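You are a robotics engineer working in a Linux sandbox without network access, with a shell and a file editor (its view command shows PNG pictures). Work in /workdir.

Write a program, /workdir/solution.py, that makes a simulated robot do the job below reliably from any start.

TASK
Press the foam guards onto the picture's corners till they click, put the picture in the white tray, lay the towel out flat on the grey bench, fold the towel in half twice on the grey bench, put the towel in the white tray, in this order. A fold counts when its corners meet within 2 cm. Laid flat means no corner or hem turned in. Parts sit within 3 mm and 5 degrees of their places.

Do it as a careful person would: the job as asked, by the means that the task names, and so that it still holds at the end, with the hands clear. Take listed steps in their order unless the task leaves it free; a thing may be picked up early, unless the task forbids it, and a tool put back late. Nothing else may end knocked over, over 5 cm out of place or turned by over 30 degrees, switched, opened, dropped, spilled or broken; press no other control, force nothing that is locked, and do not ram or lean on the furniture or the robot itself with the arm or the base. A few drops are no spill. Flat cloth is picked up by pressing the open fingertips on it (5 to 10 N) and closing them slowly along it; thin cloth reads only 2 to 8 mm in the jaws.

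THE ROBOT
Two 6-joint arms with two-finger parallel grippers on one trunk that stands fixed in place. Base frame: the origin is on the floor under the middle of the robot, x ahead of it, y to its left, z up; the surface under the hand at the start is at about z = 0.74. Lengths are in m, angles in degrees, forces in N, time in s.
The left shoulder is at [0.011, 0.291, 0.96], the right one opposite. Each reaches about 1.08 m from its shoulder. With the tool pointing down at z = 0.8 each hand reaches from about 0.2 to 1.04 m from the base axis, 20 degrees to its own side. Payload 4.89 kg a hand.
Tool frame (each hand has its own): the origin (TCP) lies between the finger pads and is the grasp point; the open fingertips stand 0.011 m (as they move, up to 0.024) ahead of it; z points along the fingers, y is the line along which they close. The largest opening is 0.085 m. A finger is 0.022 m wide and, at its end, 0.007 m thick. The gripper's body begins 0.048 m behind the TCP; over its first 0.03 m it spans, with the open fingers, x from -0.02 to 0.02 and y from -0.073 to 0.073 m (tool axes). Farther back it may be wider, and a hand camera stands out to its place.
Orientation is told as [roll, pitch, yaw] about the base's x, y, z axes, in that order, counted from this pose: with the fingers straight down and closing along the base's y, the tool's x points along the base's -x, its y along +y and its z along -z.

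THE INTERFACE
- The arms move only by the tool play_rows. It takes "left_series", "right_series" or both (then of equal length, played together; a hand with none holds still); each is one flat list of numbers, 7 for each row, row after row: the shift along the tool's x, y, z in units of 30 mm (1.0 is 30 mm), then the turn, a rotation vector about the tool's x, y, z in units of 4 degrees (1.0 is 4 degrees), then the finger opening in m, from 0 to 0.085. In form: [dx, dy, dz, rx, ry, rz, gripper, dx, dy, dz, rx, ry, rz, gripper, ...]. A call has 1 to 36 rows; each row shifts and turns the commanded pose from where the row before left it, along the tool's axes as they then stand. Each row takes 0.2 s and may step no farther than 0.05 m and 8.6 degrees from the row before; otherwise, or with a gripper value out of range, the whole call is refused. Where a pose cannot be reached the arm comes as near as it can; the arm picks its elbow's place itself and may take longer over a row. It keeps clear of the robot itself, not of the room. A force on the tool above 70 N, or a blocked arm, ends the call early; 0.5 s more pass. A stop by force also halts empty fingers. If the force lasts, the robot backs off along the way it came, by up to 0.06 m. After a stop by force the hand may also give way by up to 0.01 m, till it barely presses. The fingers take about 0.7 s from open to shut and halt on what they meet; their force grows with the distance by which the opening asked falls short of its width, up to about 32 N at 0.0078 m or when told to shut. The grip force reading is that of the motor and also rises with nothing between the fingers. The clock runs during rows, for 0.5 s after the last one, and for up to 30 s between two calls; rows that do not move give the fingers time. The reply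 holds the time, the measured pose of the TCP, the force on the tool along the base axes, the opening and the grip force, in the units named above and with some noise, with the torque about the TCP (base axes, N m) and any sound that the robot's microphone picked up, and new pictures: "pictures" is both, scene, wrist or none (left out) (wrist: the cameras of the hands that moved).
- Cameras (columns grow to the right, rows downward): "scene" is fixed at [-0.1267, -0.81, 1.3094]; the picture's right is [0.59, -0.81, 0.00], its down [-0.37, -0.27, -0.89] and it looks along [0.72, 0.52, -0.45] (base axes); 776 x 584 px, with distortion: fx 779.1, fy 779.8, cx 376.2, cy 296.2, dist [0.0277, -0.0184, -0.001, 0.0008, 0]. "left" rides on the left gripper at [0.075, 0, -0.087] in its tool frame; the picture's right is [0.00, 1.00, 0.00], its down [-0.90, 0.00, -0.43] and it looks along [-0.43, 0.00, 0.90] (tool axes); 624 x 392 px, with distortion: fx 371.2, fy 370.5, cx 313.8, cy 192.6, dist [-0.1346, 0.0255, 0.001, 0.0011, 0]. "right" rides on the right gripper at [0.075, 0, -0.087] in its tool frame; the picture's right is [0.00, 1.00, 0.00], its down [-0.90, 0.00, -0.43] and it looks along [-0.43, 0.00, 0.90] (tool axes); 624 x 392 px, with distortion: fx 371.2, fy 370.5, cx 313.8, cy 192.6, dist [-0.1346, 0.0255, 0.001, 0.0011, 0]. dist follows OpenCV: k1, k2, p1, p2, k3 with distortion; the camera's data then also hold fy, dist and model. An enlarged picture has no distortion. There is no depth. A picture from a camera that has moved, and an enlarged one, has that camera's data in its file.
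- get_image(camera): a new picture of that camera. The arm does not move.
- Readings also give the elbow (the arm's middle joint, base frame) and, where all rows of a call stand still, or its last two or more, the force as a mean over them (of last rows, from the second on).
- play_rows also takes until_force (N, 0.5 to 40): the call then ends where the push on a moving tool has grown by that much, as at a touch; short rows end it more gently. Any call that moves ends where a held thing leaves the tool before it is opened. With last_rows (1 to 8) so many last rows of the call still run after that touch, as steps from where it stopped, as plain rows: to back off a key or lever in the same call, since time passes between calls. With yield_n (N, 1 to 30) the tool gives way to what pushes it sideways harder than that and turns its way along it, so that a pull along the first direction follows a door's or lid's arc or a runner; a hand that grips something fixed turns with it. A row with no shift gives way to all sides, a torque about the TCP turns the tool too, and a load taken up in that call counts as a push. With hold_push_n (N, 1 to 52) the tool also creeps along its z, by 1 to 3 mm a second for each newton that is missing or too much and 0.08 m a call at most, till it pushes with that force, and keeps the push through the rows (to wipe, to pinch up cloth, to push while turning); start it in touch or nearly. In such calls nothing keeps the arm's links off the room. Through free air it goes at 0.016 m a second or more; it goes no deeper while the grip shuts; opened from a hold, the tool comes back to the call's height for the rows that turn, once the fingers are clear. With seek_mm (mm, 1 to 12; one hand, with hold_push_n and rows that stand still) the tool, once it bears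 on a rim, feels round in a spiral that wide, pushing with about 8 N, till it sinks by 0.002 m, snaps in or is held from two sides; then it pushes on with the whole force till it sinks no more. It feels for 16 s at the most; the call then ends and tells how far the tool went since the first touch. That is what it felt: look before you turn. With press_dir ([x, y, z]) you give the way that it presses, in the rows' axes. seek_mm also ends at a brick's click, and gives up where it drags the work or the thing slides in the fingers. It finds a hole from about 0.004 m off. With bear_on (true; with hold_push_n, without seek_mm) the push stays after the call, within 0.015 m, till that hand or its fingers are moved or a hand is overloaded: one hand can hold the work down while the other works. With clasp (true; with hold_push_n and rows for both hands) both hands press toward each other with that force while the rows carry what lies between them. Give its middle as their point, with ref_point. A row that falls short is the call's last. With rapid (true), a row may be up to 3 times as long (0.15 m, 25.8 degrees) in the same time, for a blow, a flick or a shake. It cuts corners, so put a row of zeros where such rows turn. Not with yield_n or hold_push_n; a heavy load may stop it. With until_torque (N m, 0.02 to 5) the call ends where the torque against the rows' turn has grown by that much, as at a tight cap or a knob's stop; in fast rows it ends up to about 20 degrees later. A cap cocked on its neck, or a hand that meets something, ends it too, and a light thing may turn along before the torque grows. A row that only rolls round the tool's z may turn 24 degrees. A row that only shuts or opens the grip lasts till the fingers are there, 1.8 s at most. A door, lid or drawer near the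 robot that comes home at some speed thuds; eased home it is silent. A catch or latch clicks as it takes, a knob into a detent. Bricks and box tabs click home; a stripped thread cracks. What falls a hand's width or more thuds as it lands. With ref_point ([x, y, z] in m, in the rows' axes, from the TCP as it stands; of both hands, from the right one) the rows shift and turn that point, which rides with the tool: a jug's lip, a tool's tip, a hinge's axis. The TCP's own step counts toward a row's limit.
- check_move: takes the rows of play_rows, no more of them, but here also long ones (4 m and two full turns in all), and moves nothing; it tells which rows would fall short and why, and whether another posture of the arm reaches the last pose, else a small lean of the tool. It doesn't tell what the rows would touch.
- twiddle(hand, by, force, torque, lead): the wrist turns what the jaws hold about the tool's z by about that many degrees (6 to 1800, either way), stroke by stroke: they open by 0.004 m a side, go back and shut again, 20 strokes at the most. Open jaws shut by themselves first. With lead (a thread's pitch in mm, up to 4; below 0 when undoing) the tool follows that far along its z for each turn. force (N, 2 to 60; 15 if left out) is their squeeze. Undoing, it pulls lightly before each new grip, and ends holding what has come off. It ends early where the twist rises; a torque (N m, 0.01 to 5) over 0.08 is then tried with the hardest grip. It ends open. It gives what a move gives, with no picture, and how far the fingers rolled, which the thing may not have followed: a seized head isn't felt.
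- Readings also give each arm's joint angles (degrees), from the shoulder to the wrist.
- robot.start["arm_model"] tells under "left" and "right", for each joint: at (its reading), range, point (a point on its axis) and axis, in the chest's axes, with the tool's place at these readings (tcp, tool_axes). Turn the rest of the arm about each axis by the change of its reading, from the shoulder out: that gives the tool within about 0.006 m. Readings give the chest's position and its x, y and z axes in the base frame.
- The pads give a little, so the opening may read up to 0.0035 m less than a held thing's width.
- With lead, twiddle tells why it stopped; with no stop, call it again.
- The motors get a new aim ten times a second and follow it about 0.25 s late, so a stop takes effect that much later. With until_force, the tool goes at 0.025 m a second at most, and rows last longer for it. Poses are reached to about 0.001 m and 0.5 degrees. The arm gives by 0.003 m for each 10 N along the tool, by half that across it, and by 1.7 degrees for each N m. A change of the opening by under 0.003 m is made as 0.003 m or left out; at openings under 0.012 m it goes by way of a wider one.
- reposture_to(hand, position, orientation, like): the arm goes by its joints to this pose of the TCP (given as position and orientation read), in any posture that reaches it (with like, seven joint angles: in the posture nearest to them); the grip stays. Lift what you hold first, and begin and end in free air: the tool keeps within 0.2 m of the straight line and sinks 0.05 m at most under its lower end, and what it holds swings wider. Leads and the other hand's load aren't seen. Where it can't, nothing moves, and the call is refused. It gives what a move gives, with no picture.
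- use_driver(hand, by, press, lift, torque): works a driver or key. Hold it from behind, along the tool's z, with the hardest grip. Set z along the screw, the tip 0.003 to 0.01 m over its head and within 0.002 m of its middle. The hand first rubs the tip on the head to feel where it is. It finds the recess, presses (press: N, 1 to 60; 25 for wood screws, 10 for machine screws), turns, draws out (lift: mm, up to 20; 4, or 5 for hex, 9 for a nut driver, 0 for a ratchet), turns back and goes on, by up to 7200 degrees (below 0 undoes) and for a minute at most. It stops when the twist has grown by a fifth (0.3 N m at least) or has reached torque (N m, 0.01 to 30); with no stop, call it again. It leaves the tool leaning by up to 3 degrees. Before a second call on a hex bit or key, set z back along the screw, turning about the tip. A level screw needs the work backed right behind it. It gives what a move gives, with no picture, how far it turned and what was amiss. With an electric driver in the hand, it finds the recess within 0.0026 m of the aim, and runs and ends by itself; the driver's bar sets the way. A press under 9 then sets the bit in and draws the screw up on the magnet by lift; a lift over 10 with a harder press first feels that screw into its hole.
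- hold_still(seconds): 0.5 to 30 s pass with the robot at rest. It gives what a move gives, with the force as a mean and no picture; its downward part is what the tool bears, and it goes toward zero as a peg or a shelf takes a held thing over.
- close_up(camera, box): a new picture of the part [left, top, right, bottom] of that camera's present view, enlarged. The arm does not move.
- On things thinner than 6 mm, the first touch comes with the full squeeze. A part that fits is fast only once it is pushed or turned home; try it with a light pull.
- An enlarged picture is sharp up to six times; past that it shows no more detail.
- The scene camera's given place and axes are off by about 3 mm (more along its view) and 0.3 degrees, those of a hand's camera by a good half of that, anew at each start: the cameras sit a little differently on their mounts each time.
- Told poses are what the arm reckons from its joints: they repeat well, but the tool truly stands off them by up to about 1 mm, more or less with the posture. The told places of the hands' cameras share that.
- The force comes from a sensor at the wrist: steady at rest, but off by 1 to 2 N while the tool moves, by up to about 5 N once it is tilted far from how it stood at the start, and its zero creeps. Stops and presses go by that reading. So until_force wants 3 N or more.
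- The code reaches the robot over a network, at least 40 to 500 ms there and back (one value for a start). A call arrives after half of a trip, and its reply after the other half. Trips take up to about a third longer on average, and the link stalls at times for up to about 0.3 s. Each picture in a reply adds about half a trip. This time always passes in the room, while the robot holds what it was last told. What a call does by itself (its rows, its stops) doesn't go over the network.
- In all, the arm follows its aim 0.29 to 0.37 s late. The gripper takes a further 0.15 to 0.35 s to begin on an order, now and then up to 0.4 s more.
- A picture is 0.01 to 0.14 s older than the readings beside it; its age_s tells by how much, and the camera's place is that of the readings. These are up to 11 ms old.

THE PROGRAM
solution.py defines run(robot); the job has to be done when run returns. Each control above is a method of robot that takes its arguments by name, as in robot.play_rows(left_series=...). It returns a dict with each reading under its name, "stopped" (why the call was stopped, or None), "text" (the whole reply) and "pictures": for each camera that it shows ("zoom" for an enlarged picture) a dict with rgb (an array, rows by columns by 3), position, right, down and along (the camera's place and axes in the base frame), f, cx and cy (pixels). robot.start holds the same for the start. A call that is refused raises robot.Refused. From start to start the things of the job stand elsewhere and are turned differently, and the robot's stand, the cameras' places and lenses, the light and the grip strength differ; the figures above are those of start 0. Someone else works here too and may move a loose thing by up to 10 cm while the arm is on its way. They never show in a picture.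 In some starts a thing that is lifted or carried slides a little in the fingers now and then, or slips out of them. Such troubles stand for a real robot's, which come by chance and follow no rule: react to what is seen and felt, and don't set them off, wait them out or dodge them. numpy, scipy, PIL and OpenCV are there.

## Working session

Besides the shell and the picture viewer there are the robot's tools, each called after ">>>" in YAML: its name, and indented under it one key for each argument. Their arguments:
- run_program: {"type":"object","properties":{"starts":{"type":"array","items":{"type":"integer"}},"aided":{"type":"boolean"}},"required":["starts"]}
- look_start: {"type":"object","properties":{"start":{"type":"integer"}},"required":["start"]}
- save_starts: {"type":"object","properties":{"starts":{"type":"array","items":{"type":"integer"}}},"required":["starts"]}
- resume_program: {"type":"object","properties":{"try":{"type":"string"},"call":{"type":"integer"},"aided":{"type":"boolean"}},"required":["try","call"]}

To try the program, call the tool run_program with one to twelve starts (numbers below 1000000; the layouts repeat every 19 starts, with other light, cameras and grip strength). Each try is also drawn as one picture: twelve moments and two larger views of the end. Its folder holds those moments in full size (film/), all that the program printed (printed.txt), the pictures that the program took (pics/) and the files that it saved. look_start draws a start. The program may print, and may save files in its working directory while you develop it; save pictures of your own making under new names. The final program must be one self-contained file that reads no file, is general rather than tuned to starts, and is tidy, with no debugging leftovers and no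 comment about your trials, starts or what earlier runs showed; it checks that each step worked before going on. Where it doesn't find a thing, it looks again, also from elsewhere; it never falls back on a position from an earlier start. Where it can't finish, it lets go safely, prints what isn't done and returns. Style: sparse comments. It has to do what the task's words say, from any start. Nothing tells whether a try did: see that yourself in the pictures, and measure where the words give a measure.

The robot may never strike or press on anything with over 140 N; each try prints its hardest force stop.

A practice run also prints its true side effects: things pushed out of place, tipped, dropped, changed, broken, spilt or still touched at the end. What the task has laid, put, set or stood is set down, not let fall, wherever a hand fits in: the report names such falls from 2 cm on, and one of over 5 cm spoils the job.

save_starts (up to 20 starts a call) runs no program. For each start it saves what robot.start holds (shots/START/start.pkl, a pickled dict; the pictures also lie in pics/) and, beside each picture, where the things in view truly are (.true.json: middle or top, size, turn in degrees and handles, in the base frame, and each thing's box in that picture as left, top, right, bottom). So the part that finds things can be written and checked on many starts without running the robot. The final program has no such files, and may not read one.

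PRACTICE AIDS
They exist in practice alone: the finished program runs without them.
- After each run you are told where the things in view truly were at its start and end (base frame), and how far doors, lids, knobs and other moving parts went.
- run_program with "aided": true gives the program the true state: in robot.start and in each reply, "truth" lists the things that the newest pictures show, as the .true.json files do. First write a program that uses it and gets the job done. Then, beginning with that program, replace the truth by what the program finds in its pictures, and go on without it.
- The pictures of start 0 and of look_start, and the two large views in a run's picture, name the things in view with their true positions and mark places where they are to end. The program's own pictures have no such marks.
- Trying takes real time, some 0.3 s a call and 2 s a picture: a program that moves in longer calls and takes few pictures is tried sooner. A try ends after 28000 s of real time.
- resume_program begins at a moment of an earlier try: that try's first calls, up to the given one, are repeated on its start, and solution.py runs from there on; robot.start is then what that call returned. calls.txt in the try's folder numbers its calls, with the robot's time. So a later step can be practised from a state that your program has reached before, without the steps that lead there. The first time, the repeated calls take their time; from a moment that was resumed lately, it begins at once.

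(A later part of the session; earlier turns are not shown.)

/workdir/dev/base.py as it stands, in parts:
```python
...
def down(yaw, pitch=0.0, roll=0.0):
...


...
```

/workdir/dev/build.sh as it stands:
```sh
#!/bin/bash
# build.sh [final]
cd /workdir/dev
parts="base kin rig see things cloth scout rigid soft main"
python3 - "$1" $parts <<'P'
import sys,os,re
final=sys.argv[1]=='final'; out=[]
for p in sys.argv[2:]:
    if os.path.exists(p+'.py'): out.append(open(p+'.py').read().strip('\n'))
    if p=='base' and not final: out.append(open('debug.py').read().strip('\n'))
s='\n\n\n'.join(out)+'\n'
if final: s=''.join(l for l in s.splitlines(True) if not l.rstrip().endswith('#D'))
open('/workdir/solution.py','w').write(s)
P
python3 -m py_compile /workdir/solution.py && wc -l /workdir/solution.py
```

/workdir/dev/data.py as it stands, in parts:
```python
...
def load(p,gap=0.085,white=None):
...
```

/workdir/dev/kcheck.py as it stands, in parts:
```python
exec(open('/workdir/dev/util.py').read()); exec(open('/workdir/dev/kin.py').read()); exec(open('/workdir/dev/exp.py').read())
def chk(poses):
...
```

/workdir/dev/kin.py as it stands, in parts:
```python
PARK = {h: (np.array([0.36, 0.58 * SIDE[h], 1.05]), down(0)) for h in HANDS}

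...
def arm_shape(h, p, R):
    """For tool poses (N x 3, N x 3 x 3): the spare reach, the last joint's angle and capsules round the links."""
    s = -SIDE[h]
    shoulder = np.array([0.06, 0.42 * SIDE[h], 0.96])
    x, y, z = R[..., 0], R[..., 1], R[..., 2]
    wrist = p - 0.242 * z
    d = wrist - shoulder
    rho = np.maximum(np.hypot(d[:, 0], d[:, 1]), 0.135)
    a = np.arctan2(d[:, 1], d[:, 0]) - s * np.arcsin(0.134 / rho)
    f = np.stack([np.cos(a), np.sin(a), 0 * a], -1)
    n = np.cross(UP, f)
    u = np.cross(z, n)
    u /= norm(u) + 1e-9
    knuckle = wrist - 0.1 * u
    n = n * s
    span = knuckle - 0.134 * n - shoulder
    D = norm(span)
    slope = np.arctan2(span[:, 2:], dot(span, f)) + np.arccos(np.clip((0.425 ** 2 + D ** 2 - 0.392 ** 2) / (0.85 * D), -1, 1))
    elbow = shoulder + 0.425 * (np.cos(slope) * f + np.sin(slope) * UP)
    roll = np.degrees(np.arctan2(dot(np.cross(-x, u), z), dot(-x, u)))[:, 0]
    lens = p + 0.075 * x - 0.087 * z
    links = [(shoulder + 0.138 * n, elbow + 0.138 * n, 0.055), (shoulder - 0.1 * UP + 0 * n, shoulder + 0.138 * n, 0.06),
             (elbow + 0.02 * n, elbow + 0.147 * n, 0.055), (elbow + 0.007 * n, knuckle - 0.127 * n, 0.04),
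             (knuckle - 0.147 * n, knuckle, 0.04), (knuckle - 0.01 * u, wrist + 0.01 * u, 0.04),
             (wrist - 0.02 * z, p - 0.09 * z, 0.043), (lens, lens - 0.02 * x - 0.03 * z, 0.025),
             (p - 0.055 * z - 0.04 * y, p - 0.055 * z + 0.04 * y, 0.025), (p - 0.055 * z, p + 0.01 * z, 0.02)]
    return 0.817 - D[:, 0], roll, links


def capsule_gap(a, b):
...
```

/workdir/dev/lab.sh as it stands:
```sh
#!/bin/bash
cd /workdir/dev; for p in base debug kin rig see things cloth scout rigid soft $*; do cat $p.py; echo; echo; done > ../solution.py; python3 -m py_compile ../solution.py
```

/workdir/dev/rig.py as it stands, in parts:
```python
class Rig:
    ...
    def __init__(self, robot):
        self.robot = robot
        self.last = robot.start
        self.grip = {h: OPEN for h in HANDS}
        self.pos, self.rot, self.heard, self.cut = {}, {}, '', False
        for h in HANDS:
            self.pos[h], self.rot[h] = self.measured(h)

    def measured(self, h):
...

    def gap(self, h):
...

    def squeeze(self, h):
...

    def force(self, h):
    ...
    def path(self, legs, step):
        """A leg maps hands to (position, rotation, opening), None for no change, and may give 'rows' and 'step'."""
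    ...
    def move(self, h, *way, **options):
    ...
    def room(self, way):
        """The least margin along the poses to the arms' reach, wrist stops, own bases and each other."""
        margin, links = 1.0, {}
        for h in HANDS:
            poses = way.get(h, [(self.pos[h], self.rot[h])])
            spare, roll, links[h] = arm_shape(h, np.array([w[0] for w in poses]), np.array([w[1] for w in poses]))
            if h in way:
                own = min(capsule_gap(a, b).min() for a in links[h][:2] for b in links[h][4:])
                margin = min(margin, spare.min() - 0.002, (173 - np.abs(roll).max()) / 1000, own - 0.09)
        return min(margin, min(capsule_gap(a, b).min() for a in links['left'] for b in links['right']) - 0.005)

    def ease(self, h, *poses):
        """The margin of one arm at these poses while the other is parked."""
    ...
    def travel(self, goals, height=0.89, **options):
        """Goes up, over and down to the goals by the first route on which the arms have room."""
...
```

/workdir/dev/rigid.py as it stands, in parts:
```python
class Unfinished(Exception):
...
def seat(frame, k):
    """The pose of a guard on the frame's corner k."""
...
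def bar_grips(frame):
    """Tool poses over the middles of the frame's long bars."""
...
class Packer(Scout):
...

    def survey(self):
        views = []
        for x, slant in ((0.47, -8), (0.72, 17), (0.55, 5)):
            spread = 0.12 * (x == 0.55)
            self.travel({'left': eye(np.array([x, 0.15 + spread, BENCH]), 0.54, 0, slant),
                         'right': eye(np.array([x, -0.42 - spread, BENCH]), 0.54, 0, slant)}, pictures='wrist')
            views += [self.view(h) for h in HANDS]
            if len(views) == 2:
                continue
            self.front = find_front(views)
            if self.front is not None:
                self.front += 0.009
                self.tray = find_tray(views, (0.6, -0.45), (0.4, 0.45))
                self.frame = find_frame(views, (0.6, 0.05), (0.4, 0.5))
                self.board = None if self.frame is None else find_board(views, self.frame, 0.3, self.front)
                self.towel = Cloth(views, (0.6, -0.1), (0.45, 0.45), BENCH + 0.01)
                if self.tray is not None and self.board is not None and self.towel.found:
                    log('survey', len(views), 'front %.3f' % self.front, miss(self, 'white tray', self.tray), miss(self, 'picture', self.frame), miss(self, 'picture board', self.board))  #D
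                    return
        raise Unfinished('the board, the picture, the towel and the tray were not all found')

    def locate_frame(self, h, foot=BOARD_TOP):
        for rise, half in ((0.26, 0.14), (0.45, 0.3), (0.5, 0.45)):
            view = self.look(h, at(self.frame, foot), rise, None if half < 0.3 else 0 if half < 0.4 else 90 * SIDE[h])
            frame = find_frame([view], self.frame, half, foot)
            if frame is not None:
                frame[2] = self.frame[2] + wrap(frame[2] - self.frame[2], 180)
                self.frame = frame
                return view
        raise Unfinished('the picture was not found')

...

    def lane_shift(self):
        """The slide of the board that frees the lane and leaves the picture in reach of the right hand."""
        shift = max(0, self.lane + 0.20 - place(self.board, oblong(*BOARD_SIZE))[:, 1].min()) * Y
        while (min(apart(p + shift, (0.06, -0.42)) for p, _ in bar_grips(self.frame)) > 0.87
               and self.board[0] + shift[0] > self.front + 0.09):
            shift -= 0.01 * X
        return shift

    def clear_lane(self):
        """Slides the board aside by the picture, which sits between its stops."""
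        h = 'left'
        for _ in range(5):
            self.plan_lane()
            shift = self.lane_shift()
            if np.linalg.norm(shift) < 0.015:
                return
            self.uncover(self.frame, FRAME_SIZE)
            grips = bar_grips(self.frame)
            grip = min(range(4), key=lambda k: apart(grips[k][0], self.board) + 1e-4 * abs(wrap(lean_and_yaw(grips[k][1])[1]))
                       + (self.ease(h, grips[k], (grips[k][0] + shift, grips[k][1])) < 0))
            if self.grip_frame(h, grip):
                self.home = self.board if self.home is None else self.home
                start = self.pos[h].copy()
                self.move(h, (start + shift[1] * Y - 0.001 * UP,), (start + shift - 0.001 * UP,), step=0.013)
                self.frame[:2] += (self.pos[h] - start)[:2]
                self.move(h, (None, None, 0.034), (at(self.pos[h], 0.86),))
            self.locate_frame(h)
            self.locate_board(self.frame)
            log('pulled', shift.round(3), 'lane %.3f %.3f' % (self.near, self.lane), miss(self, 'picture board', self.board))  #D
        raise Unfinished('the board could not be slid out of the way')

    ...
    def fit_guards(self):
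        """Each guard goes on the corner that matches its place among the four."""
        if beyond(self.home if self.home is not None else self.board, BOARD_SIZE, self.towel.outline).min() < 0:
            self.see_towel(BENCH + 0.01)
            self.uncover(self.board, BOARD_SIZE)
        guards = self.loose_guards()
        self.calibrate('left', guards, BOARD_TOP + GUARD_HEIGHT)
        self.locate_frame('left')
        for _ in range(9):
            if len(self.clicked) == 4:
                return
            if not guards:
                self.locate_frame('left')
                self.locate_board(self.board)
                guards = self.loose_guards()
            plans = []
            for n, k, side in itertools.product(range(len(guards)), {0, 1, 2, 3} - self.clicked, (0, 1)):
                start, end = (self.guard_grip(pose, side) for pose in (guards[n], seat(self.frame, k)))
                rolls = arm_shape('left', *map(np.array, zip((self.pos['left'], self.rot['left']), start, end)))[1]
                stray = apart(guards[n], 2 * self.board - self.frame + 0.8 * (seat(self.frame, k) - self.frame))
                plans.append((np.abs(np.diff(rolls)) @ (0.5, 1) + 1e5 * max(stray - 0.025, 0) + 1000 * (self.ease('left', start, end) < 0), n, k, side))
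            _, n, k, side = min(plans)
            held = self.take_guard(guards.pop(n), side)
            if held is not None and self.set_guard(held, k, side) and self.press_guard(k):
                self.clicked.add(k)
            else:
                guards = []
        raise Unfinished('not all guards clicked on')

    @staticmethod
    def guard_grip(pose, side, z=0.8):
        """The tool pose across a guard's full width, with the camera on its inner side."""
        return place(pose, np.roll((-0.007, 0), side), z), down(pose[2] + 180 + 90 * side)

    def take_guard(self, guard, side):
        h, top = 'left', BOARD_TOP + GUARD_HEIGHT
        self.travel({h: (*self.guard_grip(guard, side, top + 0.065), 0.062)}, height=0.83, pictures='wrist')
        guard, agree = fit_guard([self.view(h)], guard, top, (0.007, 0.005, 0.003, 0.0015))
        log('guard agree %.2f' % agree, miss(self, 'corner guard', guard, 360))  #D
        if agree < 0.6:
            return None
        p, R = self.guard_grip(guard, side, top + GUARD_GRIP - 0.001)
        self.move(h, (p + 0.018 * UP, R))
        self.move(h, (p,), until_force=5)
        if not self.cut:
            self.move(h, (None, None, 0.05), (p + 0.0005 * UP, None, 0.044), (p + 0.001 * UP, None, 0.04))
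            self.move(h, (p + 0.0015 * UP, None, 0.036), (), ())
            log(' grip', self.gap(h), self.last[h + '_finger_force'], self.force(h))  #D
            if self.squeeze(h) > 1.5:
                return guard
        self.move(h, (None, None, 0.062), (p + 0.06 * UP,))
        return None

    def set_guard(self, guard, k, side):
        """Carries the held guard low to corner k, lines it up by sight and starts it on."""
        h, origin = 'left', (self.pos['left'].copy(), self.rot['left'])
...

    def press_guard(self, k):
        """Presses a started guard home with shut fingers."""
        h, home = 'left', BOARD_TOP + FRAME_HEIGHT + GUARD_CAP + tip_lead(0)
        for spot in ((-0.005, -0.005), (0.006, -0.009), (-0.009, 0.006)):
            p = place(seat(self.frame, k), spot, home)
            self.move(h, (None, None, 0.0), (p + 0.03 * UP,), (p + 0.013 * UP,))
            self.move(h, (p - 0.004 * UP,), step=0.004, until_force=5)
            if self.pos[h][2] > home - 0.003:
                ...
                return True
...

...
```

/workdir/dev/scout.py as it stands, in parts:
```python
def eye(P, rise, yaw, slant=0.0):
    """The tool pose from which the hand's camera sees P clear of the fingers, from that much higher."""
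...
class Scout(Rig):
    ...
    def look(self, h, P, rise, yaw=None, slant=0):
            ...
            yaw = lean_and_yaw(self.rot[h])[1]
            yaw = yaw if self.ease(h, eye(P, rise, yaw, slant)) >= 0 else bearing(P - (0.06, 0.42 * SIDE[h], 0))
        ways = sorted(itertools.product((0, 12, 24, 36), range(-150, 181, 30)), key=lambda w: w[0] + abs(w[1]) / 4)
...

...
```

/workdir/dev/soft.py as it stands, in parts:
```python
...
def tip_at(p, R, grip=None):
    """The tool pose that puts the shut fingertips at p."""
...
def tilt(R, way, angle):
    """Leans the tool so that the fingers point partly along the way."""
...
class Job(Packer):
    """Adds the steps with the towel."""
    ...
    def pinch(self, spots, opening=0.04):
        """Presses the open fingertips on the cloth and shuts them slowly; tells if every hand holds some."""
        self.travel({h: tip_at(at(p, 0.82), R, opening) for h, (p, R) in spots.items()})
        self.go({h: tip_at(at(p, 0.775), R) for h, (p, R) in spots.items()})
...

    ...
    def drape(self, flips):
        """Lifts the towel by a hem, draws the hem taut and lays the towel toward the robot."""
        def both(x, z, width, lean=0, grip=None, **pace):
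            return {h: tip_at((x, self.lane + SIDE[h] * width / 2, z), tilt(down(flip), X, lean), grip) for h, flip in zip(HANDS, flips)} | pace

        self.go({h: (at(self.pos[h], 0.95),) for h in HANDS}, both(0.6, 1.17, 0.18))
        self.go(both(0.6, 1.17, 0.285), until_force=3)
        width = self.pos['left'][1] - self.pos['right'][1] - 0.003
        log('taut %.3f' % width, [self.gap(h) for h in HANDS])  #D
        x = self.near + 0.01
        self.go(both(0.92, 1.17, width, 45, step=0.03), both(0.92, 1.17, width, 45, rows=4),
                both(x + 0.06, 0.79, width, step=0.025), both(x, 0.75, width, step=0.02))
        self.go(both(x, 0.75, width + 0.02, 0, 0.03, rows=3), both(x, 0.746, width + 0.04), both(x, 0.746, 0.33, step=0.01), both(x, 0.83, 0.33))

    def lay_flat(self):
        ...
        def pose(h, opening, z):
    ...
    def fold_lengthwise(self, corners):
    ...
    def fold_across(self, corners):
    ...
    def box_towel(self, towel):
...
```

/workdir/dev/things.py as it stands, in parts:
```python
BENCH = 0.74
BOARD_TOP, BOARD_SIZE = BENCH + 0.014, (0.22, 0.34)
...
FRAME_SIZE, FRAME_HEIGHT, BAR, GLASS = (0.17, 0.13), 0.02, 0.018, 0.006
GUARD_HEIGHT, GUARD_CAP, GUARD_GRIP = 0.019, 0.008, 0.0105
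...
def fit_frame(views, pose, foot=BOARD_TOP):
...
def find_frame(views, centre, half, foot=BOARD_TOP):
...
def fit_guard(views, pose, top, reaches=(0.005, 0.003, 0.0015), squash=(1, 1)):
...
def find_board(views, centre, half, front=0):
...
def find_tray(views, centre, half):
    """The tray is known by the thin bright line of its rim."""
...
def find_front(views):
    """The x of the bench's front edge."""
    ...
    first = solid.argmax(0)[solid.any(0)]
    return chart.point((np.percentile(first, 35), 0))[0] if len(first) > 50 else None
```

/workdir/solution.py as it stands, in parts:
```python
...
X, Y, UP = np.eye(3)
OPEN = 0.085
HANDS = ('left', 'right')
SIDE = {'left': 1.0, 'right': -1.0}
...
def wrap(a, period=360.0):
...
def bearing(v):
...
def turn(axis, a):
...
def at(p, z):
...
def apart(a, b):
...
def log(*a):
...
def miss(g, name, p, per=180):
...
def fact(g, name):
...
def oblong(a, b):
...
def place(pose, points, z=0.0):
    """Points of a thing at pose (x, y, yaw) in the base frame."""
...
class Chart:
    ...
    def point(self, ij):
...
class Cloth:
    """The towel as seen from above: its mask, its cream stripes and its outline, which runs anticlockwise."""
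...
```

```bash
cd /workdir && cat > /tmp/c.py <<'E'
exec(open('/workdir/dev/data.py').read())
import re,collections
np.set_printoptions(suppress=True,precision=3,linewidth=200)
D=json.load(open('/workdir/runs/027_start15/chk.json'))
print(collections.Counter(re.sub(r'[-\d.]+','#',d[4])[:150] for d in D).most_common(6))
rows=[]
for p,yaw,pitch,way,t in D:
    R=down(yaw,pitch); sp,roll,L=arm_shape('left',np.array([p]),R[None])
    own=min(capsule_gap(a,b)[0] for a in L[:2] for b in L[4:])
    bad='body' in t; other='short' in t and not bad
    lowx=min(min(a[0,0],b[0,0])-r for a,b,r in L[4:] if min(a[0,2],b[0,2])-r<0.93) if p[2]<0.95 else 9
    rows.append((bad,other,*p,yaw,pitch,own,lowx))
rows=np.array(rows,float)
print(rows[:,0].sum(),rows[:,1].sum())
b=rows[rows[:,0]>0]; print(b[np.argsort(-b[:,7])][:25,2:])
g=rows[rows[:,:2].sum(1)==0]; print('ok',g[np.argsort(g[:,7])][:8,2:]); print(g[np.argsort(g[:,8])][:12,2:])
E
python3 /tmp/c.py
```

```text
[('every row is in reach', 200), ("left hand would fall short: row # (row #: the arm would meet the robot's body; short by # m and # degrees; no clear posture reaches the last pose from", 7), ("left hand would fall short: row #, # (row #: the arm would meet the robot's body; short by # m and # degrees; no clear posture reaches the last pose f", 7), ("left hand would fall short: row #, #, # (row #: the arm would meet the robot's body; short by # m and # degrees; no clear posture reaches the last pos", 3), ("left hand would fall short: row #, #, #, # (row #: the arm would meet the robot's body; short by # m and # degrees; no clear posture reaches the last ", 3), ("left hand would fall short: row #, #, #, #, #, # (row #: the arm would meet the robot's body; short by # m and # degrees; another posture of the arm r", 2)]
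32.0 10.0
[[   0.188   -0.069    0.78   -89.104   17.       0.263    0.124]
 [   0.184   -0.089    0.8    -30.726    0.       0.238    0.094]
 [   0.207    0.455    1.15  -102.582   17.       0.124    9.   ]
 [   0.239    0.485    1.05    84.093    0.       0.077    9.   ]
 [   0.248    0.506    0.86  -150.464    0.       0.039    0.203]
 [   0.25     0.416    0.86  -120.166    0.       0.032    0.19 ]
 [   0.282    0.563    0.78   161.514    0.       0.026    0.239]
 [   0.225    0.469    0.8      4.257   17.       0.025    0.154]
 [   0.253    0.421    0.86   -19.147    0.       0.024    0.157]
 [   0.305    0.433    0.86   150.227   17.       0.023    0.195]
 [   0.205    0.574    0.78   119.893   17.       0.017    0.123]
 [   0.286    0.184    0.78   113.083   17.       0.016    0.213]
 [   0.202    0.401    1.05  -165.971    0.       0.014    9.   ]
 [   0.308    0.489    0.8    -86.365   17.       0.013    0.244]
 [   0.302    0.477    0.78    35.808    0.       0.01     0.216]
 [   0.216    0.32     0.86   -92.343    0.       0.008    0.151]
 [   0.233    0.386    1.05    94.596   30.       0.006    9.   ]
 [   0.274    0.504    0.8    -27.277    0.       0.005    0.183]
 [   0.273    0.513    0.78  -172.273    0.      -0.006    0.23 ]
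 [   0.193    0.573    0.86   160.886   17.      -0.006    0.078]
 [   0.266    0.364    0.8    -41.163    0.      -0.009    0.184]
 [   0.192    0.478    1.05   121.589   30.      -0.015    9.   ]
 [   0.274    0.366    0.78   153.79     0.      -0.017    0.231]
 [   0.251    0.559    0.95   172.622   30.      -0.019    9.   ]
 [   0.263    0.365    0.78    38.484    0.      -0.027    0.179]]
ok [[   0.182    0.329    1.05   164.184    0.       0.028    9.   ]
 [   0.33     0.379    0.78   117.623    0.       0.035    0.27 ]
 [   0.299    0.282    0.95   138.745   30.       0.038    9.   ]
 [   0.245    0.305    0.95    20.497    0.       0.041    9.   ]
 [   0.31     0.289    0.78  -161.217    0.       0.043    0.267]
 [   0.259    0.526    0.86   -71.025    0.       0.048    0.196]
 [   0.279    0.242    0.8     14.811    0.       0.052    0.181]
 [   0.201    0.325    1.05    81.106    0.       0.052    9.   ]]
[[   0.281   -0.092    0.78   162.625   30.       0.219    0.077]
 [   0.249    0.032    0.86  -152.13    30.       0.197    0.09 ]
 [   0.33     0.119    0.78  -163.208   30.       0.123    0.098]
 [   0.194   -0.09     0.86    27.489    0.       0.248    0.102]
 [   0.204    0.12     0.78    35.829    0.       0.091    0.118]
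 [   0.183    0.078    0.86   -85.627   30.       0.232    0.121]
 [   0.253   -0.106    0.78  -163.248   17.       0.255    0.137]
 [   0.266    0.059    0.78   160.555   17.       0.119    0.151]
 [   0.367   -0.136    0.78   166.49    30.       0.261    0.154]
 [   0.23    -0.075    0.78    50.21     0.       0.236    0.157]
 [   0.242    0.235    0.86   -39.095    0.       0.068    0.158]
 [   0.253    0.018    0.86    23.574    0.       0.201    0.159]]
```

```bash
cd /workdir && python3 - <<'E'
import re
def sub(f,a,b,n=1):
    s=open(f).read(); assert s.count(a)>=1,(f,a); open(f,'w').write(s.replace(a,b) if n==0 else s.replace(a,b,n))
sub('dev/kin.py',"PARK = {h","BASE = {h: np.array([0.06, 0.42 * SIDE[h], 0.96]) for h in HANDS}\nSHELF_SETBACK, SHELF_UNDERSIDE, BENCH_DEPTH = 0.445, 1.35, 0.8\nPARK = {h")
sub('dev/kin.py',"    s = -SIDE[h]\n    shoulder = np.array([0.06, 0.42 * SIDE[h], 0.96])\n","    s, shoulder = -SIDE[h], BASE[h]\n")
open('dev/kin.py','a').write('''

def headroom(link, front):
    """How far a link stays from the shelf over the bench and from the wall behind it."""
    a, b, radius = link
    x, _, z = (a - front * X + np.linspace(0, 1, 5)[:, None, None] * (b - a)).T
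    return np.minimum(np.maximum(SHELF_SETBACK - x, SHELF_UNDERSIDE - z), BENCH_DEPTH - x).min() - radius
''')
sub('dev/rig.py',"own - 0.09)","own - 0.055,\n                             *(headroom(link, self.front) - 0.008 for link in links[h][3:]))")
sub('dev/rig.py',"wrist stops, own bases and each other","wrist stops, own bases, the room and each other")
sub('dev/rig.py',"        self.grip = {h: OPEN for h in HANDS}\n","        self.front = 0.2\n        self.grip = {h: OPEN for h in HANDS}\n")
sub('dev/scout.py',"bearing(P - (0.06, 0.42 * SIDE[h], 0))","bearing(P - BASE[h])")
s=open('dev/rigid.py').read()
a=s.index("    def survey(self):"); b=s.index("    def locate_frame")
s=s[:a]+'''    def overlook(self, x, slant, spread=0.0):
        self.travel({h: eye(np.array([x, (0.285 + spread) * SIDE[h] - 0.135, BENCH]), 0.54, 0, slant) for h in HANDS}, pictures='wrist')
        return [self.view(h) for h in HANDS]

    def survey(self):
        """Finds the bench's front edge first, since the shelf over the bench limits the later views."""
        views = []
        for x, spread in ((0.36, 0), (0.4, 0.12)):
            views += self.overlook(x, -2, spread)
            front = find_front(views)
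            if front is not None:
                break
        else:
            raise Unfinished('the bench was not found')
        self.front = front
        for depth, slant, spread in ((0.42, 18, 0), (0.25, 8, 0.12), (0.5, 26, 0.2)):
            views += self.overlook(front + depth, slant, spread)
            self.tray = find_tray(views, (0.6, -0.45), (0.4, 0.45))
            self.frame = find_frame(views, (0.6, 0.05), (0.4, 0.5))
            self.board = None if self.frame is None else find_board(views, self.frame, 0.3, front)
            self.towel = Cloth(views, (0.6, -0.1), (0.45, 0.45), BENCH + 0.01)
            if self.tray is not None and self.board is not None and self.towel.found:
                log('survey', len(views), 'front %.3f' % front, fact(self, 'grey bench'), miss(self, 'white tray', self.tray), miss(self, 'picture', self.frame), miss(self, 'picture board', self.board))  #D
                return
        raise Unfinished('the board, the picture, the towel and the tray were not all found')

'''+s[b:]
a=s.index("    def lane_shift(self):"); b=s.index("    def clear_lane")
s=s[:a]+'''    def lane_shift(self):
        """The slide of the board that frees the lane and leaves the picture handy for both arms."""
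        def cost(shift):
            far = min(apart(p + shift, BASE['right']) for p, _ in bar_grips(self.frame)) - 0.87
            cramped = 0.325 - min(apart(p + shift, BASE['left']) for p in place(self.board, oblong(0.133, 0.25)))
            overhang = self.front + 0.09 - self.board[0] - shift[0]
            return abs(shift[0]) + np.maximum((far, cramped, overhang), 0) @ (10, 5, 20)

        aside = max(0, self.lane + 0.20 - place(self.board, oblong(*BOARD_SIZE))[:, 1].min())
        return min((aside * Y + dx * X for dx in np.arange(-20, 21) / 100), key=cost)

'''+s[b:]
a=s.index("            plans = []\n            for n, k, side"); b=s.index("    def press_guard")
s=s[:a]+'''            plans = []
            for n, side in itertools.product(range(len(guards)), (0, 1)):
                strays = {k: apart(guards[n], 2 * self.board - self.frame + 0.8 * (seat(self.frame, k) - self.frame))
                          for k in {0, 1, 2, 3} - self.clicked}
                corners = sorted(strays, key=strays.get)
                way = self.path([{'left': self.guard_grip(pose, side)} for pose in (guards[n], seat(self.frame, corners[0]))], 0.03)['left']
                plans.append((len(way) - 2000 * min(self.ease('left', *way[1:]), 0) + 100 * (strays[corners[0]] > 0.025), n, side, corners))
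            _, n, side, corners = min(plans)
            k = self.set_guard(corners, side) if self.take_guard(guards.pop(n), side) else None
            if k is not None and self.press_guard(k):
                self.clicked.add(k)
            else:
                guards = []
        raise Unfinished('not all guards clicked on')

    @staticmethod
    def guard_grip(pose, side, z=0.8):
        """The tool pose across a guard's full width, with the camera on its inner side."""
        return place(pose, np.roll((-0.007, 0), side), z), down(pose[2] + 180 + 90 * side)

    def take_guard(self, guard, side):
        h, top = 'left', BOARD_TOP + GUARD_HEIGHT
        self.travel({h: (*self.guard_grip(guard, side, top + 0.065), 0.062)}, height=0.83, pictures='wrist')
        guard, agree = fit_guard([self.view(h)], guard, top, (0.007, 0.005, 0.003, 0.0015))
        log('guard agree %.2f' % agree, miss(self, 'corner guard', guard, 360))  #D
        if agree < 0.6:
            return False
        p, R = self.guard_grip(guard, side, top + GUARD_GRIP)
        self.move(h, (p + 0.017 * UP, R))
        self.move(h, (p,), until_force=5)
        if not self.cut:
            self.move(h, (None, None, 0.0))
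            log(' grip', self.gap(h), self.last[h + '_finger_force'], self.force(h))  #D
            if self.gap(h) > 0.02:
                return True
        self.move(h, (None, None, 0.062), (p + 0.06 * UP,))
        return False

    def carry(self, h, *way, **options):
        """Moves what the hand holds, going on after a stop as long as it is still there."""
        for _ in range(3):
            self.move(h, *way, **options)
            if not self.last['stopped'] or self.gap(h) < 0.008:
                break
            way = way[max(i for i, pose in enumerate(way) if pose) - 1:] if len(way) > 1 else way
        return self.gap(h) > 0.008

    def set_guard(self, corners, side):
        """Carries the held guard low to the first of the corners that takes it and starts it on; gives that corner."""
        h, origin = 'left', (self.pos['left'].copy(), self.rot['left'])
        rest = BOARD_TOP + FRAME_HEIGHT + GUARD_HEIGHT + GUARD_GRIP
        for k in corners:
            p, R = self.guard_grip(seat(self.frame, k), side, rest + 0.005)
            self.carry(h, (at(self.pos[h], rest + 0.015),), (p + 0.01 * UP, R), (p,), (), (), (), step=0.03, pictures='wrist')
            held = seat(self.frame, k)
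            for attempt in range(5):
                if self.gap(h) < 0.02:
                    self.move(h, (at(self.pos[h], 0.86), None, OPEN))
                    return None
                view, squashed = self.view(h), self.gap(h) < 0.045
                squash = np.roll((1, min(self.gap(h) / 0.048, 1)), side)
                held, agree = fit_guard([view], held, self.measured(h)[0][2] - GUARD_GRIP, squash=squash)
                frame, fits = fit_frame([view], self.frame)
                log(' over', k, self.gap(h), self.squeeze(h), 'agree %.2f %.2f' % (agree, fits), miss(self, 'corner guard', held, 360), miss(self, 'picture', frame), 'off', ((seat(frame, k) - held) * [1000, 1000, 1]).round(1))  #D
                if agree < 0.4 or fits < 0.3 or squashed and attempt > 1:
                    break
                self.frame, goal = frame, seat(frame, k)
                spin, off = turn(UP, wrap(goal[2] - held[2])), apart(goal, held) + 0.0004 * abs(wrap(goal[2] - held[2]))
                p, R = at(goal, 0) + spin @ (self.pos[h] - at(held, 0)), spin @ self.rot[h]
                held = goal
                if off > 0.002 and attempt < 2 or squashed:
                    self.move(h, (at(p, rest + 0.003), R), (), (), pictures='wrist')
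                    continue
                self.heard = ''
                self.move(h, (at(p, rest + 0.002), R))
                self.move(h, (at(p, rest - 0.0075),), step=0.003, until_force=6)
                log(' in %.1f' % (1000 * (rest - self.pos[h][2])), self.force(h))  #D
                if self.pos[h][2] > rest - 0.006:
                    self.move(h, (), (), (), hold_push_n=15, seek_mm=4)
                    log(' seek %.1f' % (1000 * (rest - self.pos[h][2])), self.force(h))  #D
                if self.pos[h][2] < rest - 0.006:
                    self.move(h, (None, None, 0.06), (at(self.pos[h], rest + 0.03),))
                    return k
                self.move(h, (p,), (), pictures='wrist')
            if not squashed or fits < 0.3:
                break
        self.move(h, (at(self.pos[h], rest + 0.015),), (at(origin[0], rest + 0.015), origin[1]), (origin[0] + 0.008 * UP,), step=0.03)
        self.move(h, (origin[0],), until_force=4)
        self.move(h, (None, None, 0.062), (at(origin[0], 0.86),))
        return None

'''+s[b:]
open('dev/rigid.py','w').write(s)
sub('dev/things.py',"return chart.point((np.percentile(first, 35), 0))[0] if","return chart.point((np.percentile(first, 35), 0))[0] + 0.009 if")
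sub('dev/soft.py',"        self.travel({h: tip_at(at(p, 0.82), R, opening) for h, (p, R) in spots.items()})","        self.travel(PARK | {h: tip_at(at(p, 0.82), R, opening) for h, (p, R) in spots.items()})")
sub('dev/soft.py',"""        self.go({h: (at(self.pos[h], 0.95),) for h in HANDS}, both(0.6, 1.17, 0.18))
        self.go(both(0.6, 1.17, 0.285), until_force=3)""","""        x = min(0.6, self.front + SHELF_SETBACK - 0.09)
        self.go({h: (at(self.pos[h], 0.95),) for h in HANDS}, both(x, 1.0, 0.18), both(x, 1.165, 0.18))
        self.go(both(x, 1.165, 0.285), until_force=3)""")
sub('dev/soft.py',"""        x = self.near + 0.01
        self.go(both(0.92, 1.17, width, 45, step=0.03), both(0.92, 1.17, width, 45, rows=4),
                both(x + 0.06""","""        out, x = x + 0.18, self.near + 0.01
        self.go(both(out, 1.16, width, 55, step=0.03), both(0.92, 1.16, width, 68, step=0.03), both(0.92, 1.16, width, 68, rows=4),
                both(x + 0.06""")
E
cat > /tmp/k.py <<'E'
import pickle,sys,numpy as np,importlib.util,os,json
os.chdir('/tmp')
spec=importlib.util.spec_from_file_location('sol','/workdir/solution.py'); S=importlib.util.module_from_spec(spec); spec.loader.exec_module(S)
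np.set_printoptions(suppress=True,precision=3,linewidth=200)
class R: start=pickle.load(open('/workdir/shots/15/start.pkl','rb'))
j=S.Job(R)
def parts(way):
    L={};o=[]
    for h in way:
        sp,roll,l=S.arm_shape(h,np.array([w[0] for w in way[h]]),np.array([w[1] for w in way[h]])); L[h]=l
        o.append('%s sp %.3f roll %.0f own %.3f head %.3f'%(h[0],sp.min(),abs(roll).max(),min(S.capsule_gap(a,b).min() for a in l[:2] for b in l[4:]),min(S.headroom(k,j.front) for k in l[3:])))
    if len(L)==2: o.append('gap %.3f'%min(S.capsule_gap(a,b).min() for a in L['left'] for b in L['right']))
    return ' | '.join(o)
def go(*legs,step=0.045,**k):
    way=j.path(legs,step); print(len(next(iter(way.values()))),parts(way))
    for h in way: j.pos[h],j.rot[h],j.grip[h]=way[h][-1]
    return j.last
j.go=go
if __name__=='__main__':
  j.view=lambda h:None
  j.overlook(0.36,-2); j.overlook(0.4,-2,0.12)
  for f in (0.22,0.42):
    j.front=f
    for d,s,sp in ((0.42, 18, 0), (0.25, 8, 0.12), (0.5, 26, 0.2)): j.overlook(f+d,s,sp)
  for f,lane in((0.22,-0.15),(0.3,-0.1),(0.42,-0.1)):
    for flips in((0,0),(180,180),(0,180)):
      j.front=f; j.near=max(0.4,f+0.035); j.lane=lane; print('drape',f,flips)
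      for h,fl in zip(S.HANDS,flips): j.pos[h],j.rot[h]=np.array([f+0.3,lane+0.12*S.SIDE[h],0.8]),S.down(fl+20)
      j.drape(flips)
E
dev/build.sh; python3 /tmp/k.py
```

```text
1286 /workdir/solution.py
7 l sp 0.194 roll 16 own 0.283 head 0.055 | r sp 0.243 roll 17 own 0.270 head 0.049 | gap 0.364
5 l sp 0.194 roll 16 own 0.281 head 0.054 | r sp 0.211 roll 28 own 0.270 head 0.054 | gap 0.426
6 l sp 0.175 roll 15 own 0.281 head 0.074 | r sp 0.211 roll 28 own 0.287 head 0.074 | gap 0.427
6 l sp 0.175 roll 15 own 0.287 head 0.077 | r sp 0.222 roll 32 own 0.287 head 0.077 | gap 0.427
5 l sp 0.231 roll 8 own 0.287 head 0.092 | r sp 0.215 roll 40 own 0.287 head 0.092 | gap 0.437
9 l sp 0.038 roll 11 own 0.287 head 0.077 | r sp 0.079 roll 40 own 0.287 head 0.077 | gap 0.432
6 l sp 0.038 roll 11 own 0.288 head 0.077 | r sp 0.079 roll 22 own 0.287 head 0.077 | gap 0.432
5 l sp 0.098 roll 6 own 0.287 head 0.092 | r sp 0.081 roll 28 own 0.287 head 0.092 | gap 0.458
drape 0.22 (0, 0)
12 l sp 0.061 roll 52 own 0.285 head 0.042 | r sp 0.180 roll 18 own 0.214 head 0.040 | gap 0.050
3 l sp 0.061 roll 32 own 0.287 head 0.041 | r sp 0.180 roll 5 own 0.287 head 0.040 | gap 0.050
45 l sp 0.089 roll 37 own 0.252 head 0.016 | r sp 0.191 roll 1 own 0.126 head 0.016 | gap 0.152
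8 l sp 0.376 roll 37 own 0.242 head 0.212 | r sp 0.541 roll 5 own 0.118 head 0.212 | gap 0.152
drape 0.22 (180, 180)
12 l sp 0.061 roll 148 own 0.285 head 0.019 | r sp 0.180 roll 177 own 0.214 head 0.019 | gap 0.050
3 l sp 0.061 roll 152 own 0.287 head 0.019 | r sp 0.180 roll 179 own 0.287 head 0.019 | gap 0.050
45 l sp 0.089 roll 170 own 0.252 head 0.013 | r sp 0.191 roll 180 own 0.126 head 0.013 | gap 0.152
8 l sp 0.376 roll 145 own 0.242 head 0.212 | r sp 0.541 roll 179 own 0.118 head 0.212 | gap 0.152
drape 0.22 (0, 180)
12 l sp 0.061 roll 52 own 0.285 head 0.042 | r sp 0.180 roll 177 own 0.214 head 0.019 | gap 0.050
3 l sp 0.061 roll 32 own 0.287 head 0.041 | r sp 0.180 roll 179 own 0.287 head 0.019 | gap 0.050
45 l sp 0.089 roll 37 own 0.252 head 0.016 | r sp 0.191 roll 180 own 0.126 head 0.013 | gap 0.152
8 l sp 0.376 roll 37 own 0.242 head 0.212 | r sp 0.541 roll 179 own 0.118 head 0.212 | gap 0.152
drape 0.3 (0, 0)
12 l sp 0.072 roll 45 own 0.287 head 0.096 | r sp 0.151 roll 13 own 0.264 head 0.095 | gap 0.050
3 l sp 0.072 roll 27 own 0.287 head 0.096 | r sp 0.151 roll 10 own 0.287 head 0.095 | gap 0.050
44 l sp 0.097 roll 32 own 0.231 head 0.041 | r sp 0.164 roll 7 own 0.143 head 0.041 | gap 0.152
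8 l sp 0.413 roll 32 own 0.220 head 0.286 | r sp 0.525 roll 7 own 0.133 head 0.285 | gap 0.152
drape 0.3 (180, 180)
12 l sp 0.072 roll 153 own 0.287 head 0.050 | r sp 0.151 roll 178 own 0.264 head 0.050 | gap 0.050
3 l sp 0.072 roll 157 own 0.287 head 0.050 | r sp 0.151 roll 175 own 0.287 head 0.050 | gap 0.050
44 l sp 0.097 roll 172 own 0.231 head 0.026 | r sp 0.164 roll 178 own 0.143 head 0.026 | gap 0.152
8 l sp 0.413 roll 150 own 0.220 head 0.286 | r sp 0.525 roll 177 own 0.133 head 0.285 | gap 0.152
drape 0.3 (0, 180)
12 l sp 0.072 roll 45 own 0.287 head 0.096 | r sp 0.151 roll 178 own 0.264 head 0.050 | gap 0.050
3 l sp 0.072 roll 27 own 0.287 head 0.096 | r sp 0.151 roll 175 own 0.287 head 0.050 | gap 0.050
44 l sp 0.097 roll 32 own 0.231 head 0.041 | r sp 0.164 roll 178 own 0.143 head 0.026 | gap 0.152
8 l sp 0.413 roll 32 own 0.220 head 0.286 | r sp 0.525 roll 177 own 0.133 head 0.285 | gap 0.152
drape 0.42 (0, 0)
13 l sp 0.072 roll 41 own 0.287 head 0.102 | r sp 0.151 roll 14 own 0.287 head 0.102 | gap 0.050
3 l sp 0.072 roll 27 own 0.287 head 0.216 | r sp 0.151 roll 10 own 0.287 head 0.215 | gap 0.050
42 l sp 0.097 roll 29 own 0.252 head 0.082 | r sp 0.164 roll 6 own 0.182 head 0.082 | gap 0.152
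8 l sp 0.374 roll 29 own 0.244 head 0.351 | r sp 0.476 roll 6 own 0.175 head 0.350 | gap 0.152
drape 0.42 (180, 180)
13 l sp 0.072 roll 153 own 0.287 head 0.102 | r sp 0.151 roll 178 own 0.287 head 0.102 | gap 0.050
3 l sp 0.072 roll 157 own 0.287 head 0.165 | r sp 0.151 roll 175 own 0.287 head 0.165 | gap 0.050
42 l sp 0.097 roll 172 own 0.252 head 0.048 | r sp 0.164 roll 178 own 0.182 head 0.048 | gap 0.152
8 l sp 0.374 roll 153 own 0.244 head 0.351 | r sp 0.476 roll 177 own 0.175 head 0.350 | gap 0.152
drape 0.42 (0, 180)
13 l sp 0.072 roll 41 own 0.287 head 0.102 | r sp 0.151 roll 178 own 0.287 head 0.102 | gap 0.050
3 l sp 0.072 roll 27 own 0.287 head 0.216 | r sp 0.151 roll 175 own 0.287 head 0.165 | gap 0.050
42 l sp 0.097 roll 29 own 0.252 head 0.082 | r sp 0.164 roll 178 own 0.182 head 0.048 | gap 0.152
8 l sp 0.374 roll 29 own 0.244 head 0.351 | r sp 0.476 roll 177 own 0.175 head 0.350 | gap 0.152
```

```bash
cd /workdir && cat > /tmp/ed.py <<'E'
def sub(f,a,b,n=1):
    f='/workdir/dev/'+f; s=open(f).read(); assert s.count(a)>=1,(f,a); open(f,'w').write(s.replace(a,b) if n==0 else s.replace(a,b,n))
def cut(f,a,b,new):
    f='/workdir/dev/'+f; s=open(f).read(); i=s.index(a); j=len(s) if b is None else s.index(b,i); open(f,'w').write(s[:i]+new+s[j:])
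E
python3 - <<'E'
exec(open('/tmp/ed.py').read())
cut('rigid.py',"    def carry(self","    def set_guard","")
sub('rigid.py',"self.carry(h,","self.move(h,")
sub('soft.py',"tilt(down(flip), X, lean), grip) for h, flip in zip(HANDS, flips)}","tilt(down(0.87 * flip), X, lean), grip) for h, flip in zip(HANDS, flips)}")
E
dev/build.sh; python3 /tmp/k.py | tail -15; cat > dev/e19.py <<'E'
import traceback
def run(robot):
    job = Job(robot)
    def attempt(*steps):
        try:
            for step in steps: step()
        except Unfinished as e: log('FAIL', e); print('FAIL', e)
        except Exception: log('CRASH', traceback.format_exc()[-600:]); print('CRASH')
    attempt(job.survey, job.clear_lane)
    attempt(job.fit_guards, job.box_picture)
    def towel():
        corners = job.lay_flat()
        job.fold_lengthwise(corners)
        job.box_towel(job.fold_across(corners))
    attempt(towel)
    attempt(job.restore_board)
    job.travel(PARK, pictures='both')
E
dev/lab.sh e19
```

```text
1277 /workdir/solution.py
drape 0.42 (0, 0)
13 l sp 0.072 roll 41 own 0.287 head 0.102 | r sp 0.151 roll 14 own 0.287 head 0.102 | gap 0.050
3 l sp 0.072 roll 27 own 0.287 head 0.216 | r sp 0.151 roll 10 own 0.287 head 0.215 | gap 0.050
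42 l sp 0.097 roll 29 own 0.252 head 0.082 | r sp 0.164 roll 6 own 0.182 head 0.082 | gap 0.152
8 l sp 0.374 roll 29 own 0.244 head 0.351 | r sp 0.476 roll 6 own 0.175 head 0.350 | gap 0.152
drape 0.42 (180, 180)
49 l sp 0.072 roll 176 own 0.287 head 0.102 | r sp 0.151 roll 166 own 0.287 head 0.102 | gap 0.061
3 l sp 0.072 roll 180 own 0.287 head 0.171 | r sp 0.151 roll 152 own 0.287 head 0.171 | gap 0.061
42 l sp 0.097 roll 180 own 0.252 head 0.053 | r sp 0.164 roll 155 own 0.182 head 0.053 | gap 0.161
8 l sp 0.374 roll 177 own 0.244 head 0.351 | r sp 0.476 roll 154 own 0.175 head 0.350 | gap 0.161
drape 0.42 (0, 180)
49 l sp 0.072 roll 41 own 0.287 head 0.102 | r sp 0.151 roll 166 own 0.287 head 0.102 | gap 0.055
3 l sp 0.072 roll 27 own 0.287 head 0.216 | r sp 0.151 roll 152 own 0.287 head 0.171 | gap 0.055
42 l sp 0.097 roll 29 own 0.252 head 0.082 | r sp 0.164 roll 155 own 0.182 head 0.053 | gap 0.156
8 l sp 0.374 roll 29 own 0.244 head 0.351 | r sp 0.476 roll 154 own 0.175 head 0.350 | gap 0.156
```

```bash
cd /workdir && python3 - <<'E'
exec(open('/tmp/ed.py').read())
sub('soft.py',"down(0.87 * flip)","down(-0.87 * flip * SIDE[h])")
E
dev/build.sh; python3 /tmp/k.py | tail -10 | head -5; dev/lab.sh e19
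```

```text
1277 /workdir/solution.py
drape 0.42 (180, 180)
49 l sp 0.072 roll 139 own 0.287 head 0.102 | r sp 0.151 roll 166 own 0.287 head 0.102 | gap 0.057
3 l sp 0.072 roll 133 own 0.287 head 0.171 | r sp 0.151 roll 152 own 0.287 head 0.171 | gap 0.057
42 l sp 0.097 roll 148 own 0.252 head 0.053 | r sp 0.164 roll 155 own 0.182 head 0.053 | gap 0.159
8 l sp 0.374 roll 130 own 0.244 head 0.351 | r sp 0.476 roll 154 own 0.175 head 0.350 | gap 0.159
```

>>> run_program:
  starts: [15,9,2,12]
  aided: true

```text
start 15: the program ran to its end; ended at 515 s after 155 calls; force stops 0; side effects: none; picture: runs/028_start15/film.png
truly, at the start (base frame, m): corner guard middle [0.329, -0.026, 0.763], turned 3.0 degrees; corner guard middle [0.325, 0.05, 0.763], turned 3.0 degrees; corner guard middle [0.425, 0.056, 0.763], turned 1.0 degrees; picture middle [0.368, 0.18, 0.764], turned 3.0 degrees; towel middle [0.417, -0.109, 0.764], its own corners [[0.39, -0.147, 0.743], [0.498, -0.189, 0.743], [0.403, 0.029, 0.757], [0.276, -0.16, 0.745]], 29% lying open; grey bench top [0.62, -0.17, 0.74], turned -90.0 degrees; picture board middle [0.372, 0.102, 0.749], turned 3.0 degrees; white tray middle [0.398, -0.476, 0.767], turned -92.0 degrees
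truly, at the end (base frame, m): corner guard middle [0.33, -0.532, 0.763], turned -1.0 degrees; corner guard middle [0.334, -0.438, 0.763], turned -92.0 degrees; picture middle [0.399, -0.488, 0.754], turned -2.0 degrees; white tray top [0.397, -0.492, 0.744], turned -93.0 degrees; towel middle [0.44, -0.498, 0.777], its own corners [[0.349, -0.565, 0.78], [0.34, -0.567, 0.793], [0.334, -0.554, 0.804], [0.349, -0.554, 0.777]], 25% lying open; grey bench top [0.62, -0.17, 0.74], turned -90.0 degrees; white tray middle [0.397, -0.492, 0.767], turned -93.0 degrees; orange t-shirt middle [0.621, -0.77, 0.772], its own corners (two of the hem, then the upper outer ends) [[0.536, -0.785, 0.742], [0.613, -0.767, 0.741], [0.669, -0.869, 0.741], [0.564, -0.696, 0.741]], the middle of its top edge [0.711, -0.798, 0.742], 20% lying open

start 9: the program ran to its end; ended at 409 s after 131 calls; force stops 0; side effects: none; picture: runs/028_start9/film.png
truly, at the start (base frame, m): corner guard middle [0.774, 0.004, 0.763], turned 96.0 degrees; corner guard middle [0.699, -0.004, 0.763], turned 96.0 degrees; corner guard middle [0.764, 0.103, 0.763], turned 96.0 degrees; corner guard middle [0.688, 0.095, 0.763], turned 96.0 degrees; picture middle [0.566, 0.032, 0.764], turned 96.0 degrees; white tray top [0.516, -0.661, 0.744], turned -94.0 degrees; towel middle [0.536, -0.218, 0.761], its own corners [[0.495, -0.244, 0.743], [0.578, -0.324, 0.743], [0.561, -0.082, 0.743], [0.383, -0.206, 0.743]], 29% lying open; grey bench top [0.72, -0.32, 0.74], turned -90.0 degrees; picture board middle [0.644, 0.04, 0.749], turned 96.0 degrees; white tray middle [0.516, -0.661, 0.767], turned -94.0 degrees
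truly, at the end (base frame, m): corner guard middle [0.448, -0.705, 0.763], turned -4.0 degrees; corner guard middle [0.455, -0.612, 0.763], turned -94.0 degrees; picture middle [0.518, -0.664, 0.754], turned -4.0 degrees; white tray top [0.516, -0.661, 0.744], turned -94.0 degrees; towel middle [0.538, -0.665, 0.78], its own corners [[0.432, -0.718, 0.781], [0.43, -0.722, 0.787], [0.425, -0.708, 0.797], [0.433, -0.72, 0.775]], 25% lying open; grey bench top [0.72, -0.32, 0.74], turned -90.0 degrees; white tray middle [0.516, -0.661, 0.767], turned -94.0 degrees

start 2: the program ran to its end; ended at 456 s after 146 calls; force stops 0; side effects: none; picture: runs/028_start2/film.png
truly, at the start (base frame, m): corner guard middle [0.655, 0.179, 0.763], turned 177.0 degrees; corner guard middle [0.651, 0.103, 0.763], turned 177.0 degrees; corner guard middle [0.555, 0.184, 0.763], turned 177.0 degrees; corner guard middle [0.551, 0.108, 0.763], turned 177.0 degrees; picture middle [0.595, -0.022, 0.764], turned 177.0 degrees; white tray top [0.458, -0.547, 0.744], turned -91.0 degrees; towel middle [0.43, -0.212, 0.763], its own corners [[0.391, -0.238, 0.743], [0.492, -0.301, 0.743], [0.443, -0.078, 0.743], [0.292, -0.238, 0.743]], 25% lying open; grey bench top [0.67, -0.27, 0.74], turned -90.0 degrees; picture board middle [0.599, 0.056, 0.749], turned 177.0 degrees; white tray middle [0.458, -0.547, 0.767], turned -91.0 degrees
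truly, at the end (base frame, m): corner guard middle [0.649, 0.024, 0.773], turned 178.0 degrees; corner guard middle [0.645, -0.069, 0.773], turned 87.0 degrees; corner guard middle [0.516, 0.03, 0.773], turned -93.0 degrees; corner guard middle [0.43, 0.109, 0.749], turned 179.0 degrees; picture middle [0.58, -0.02, 0.764], turned 178.0 degrees; white tray top [0.458, -0.547, 0.744], turned -91.0 degrees; towel middle [0.611, -0.027, 0.786], its own corners [[0.506, -0.07, 0.782], [0.495, -0.078, 0.789], [0.486, -0.067, 0.791], [0.517, -0.074, 0.779]], 26% lying open; grey bench top [0.67, -0.27, 0.74], turned -90.0 degrees; white tray middle [0.458, -0.547, 0.767], turned -91.0 degrees
FAIL no loose guard was found

start 12: the program ran to its end; ended at 526 s after 138 calls; force stops 1, the hardest at 70 N; side effects: none; picture: runs/028_start12/film.png
truly, at the start (base frame, m): corner guard middle [0.459, 0.083, 0.763], turned -92.0 degrees; corner guard middle [0.535, 0.08, 0.763], turned -92.0 degrees; corner guard middle [0.456, -0.017, 0.763], turned -92.0 degrees; corner guard middle [0.532, -0.02, 0.763], turned -92.0 degrees; picture middle [0.661, 0.027, 0.764], turned -92.0 degrees; white tray top [0.453, -0.557, 0.744], turned -85.0 degrees; towel middle [0.501, -0.225, 0.76], its own corners [[0.439, -0.261, 0.743], [0.547, -0.334, 0.743], [0.541, -0.101, 0.744], [0.355, -0.209, 0.745]], 31% lying open; grey bench top [0.67, -0.32, 0.74], turned -90.0 degrees; white tray middle [0.453, -0.557, 0.767], turned -85.0 degrees; picture board middle [0.583, 0.029, 0.749], turned -92.0 degrees
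truly, at the end (base frame, m): corner guard middle [0.469, 0.101, 0.763], turned -97.0 degrees; corner guard middle [0.719, 0.087, 0.773], turned 172.0 degrees; corner guard middle [0.359, -0.038, 0.761], turned -108.0 degrees; corner guard middle [0.462, -0.081, 0.749], turned -98.0 degrees; picture middle [0.663, 0.027, 0.764], turned -98.0 degrees; white tray top [0.453, -0.557, 0.744], turned -85.0 degrees; towel middle [0.49, -0.246, 0.753], its own corners [[0.399, -0.316, 0.749], [0.395, -0.329, 0.753], [0.386, -0.319, 0.761], [0.395, -0.317, 0.743]], 28% lying open; grey bench top [0.67, -0.32, 0.74], turned -90.0 degrees; white tray middle [0.453, -0.557, 0.767], turned -85.0 degrees
FAIL no loose guard was found
```

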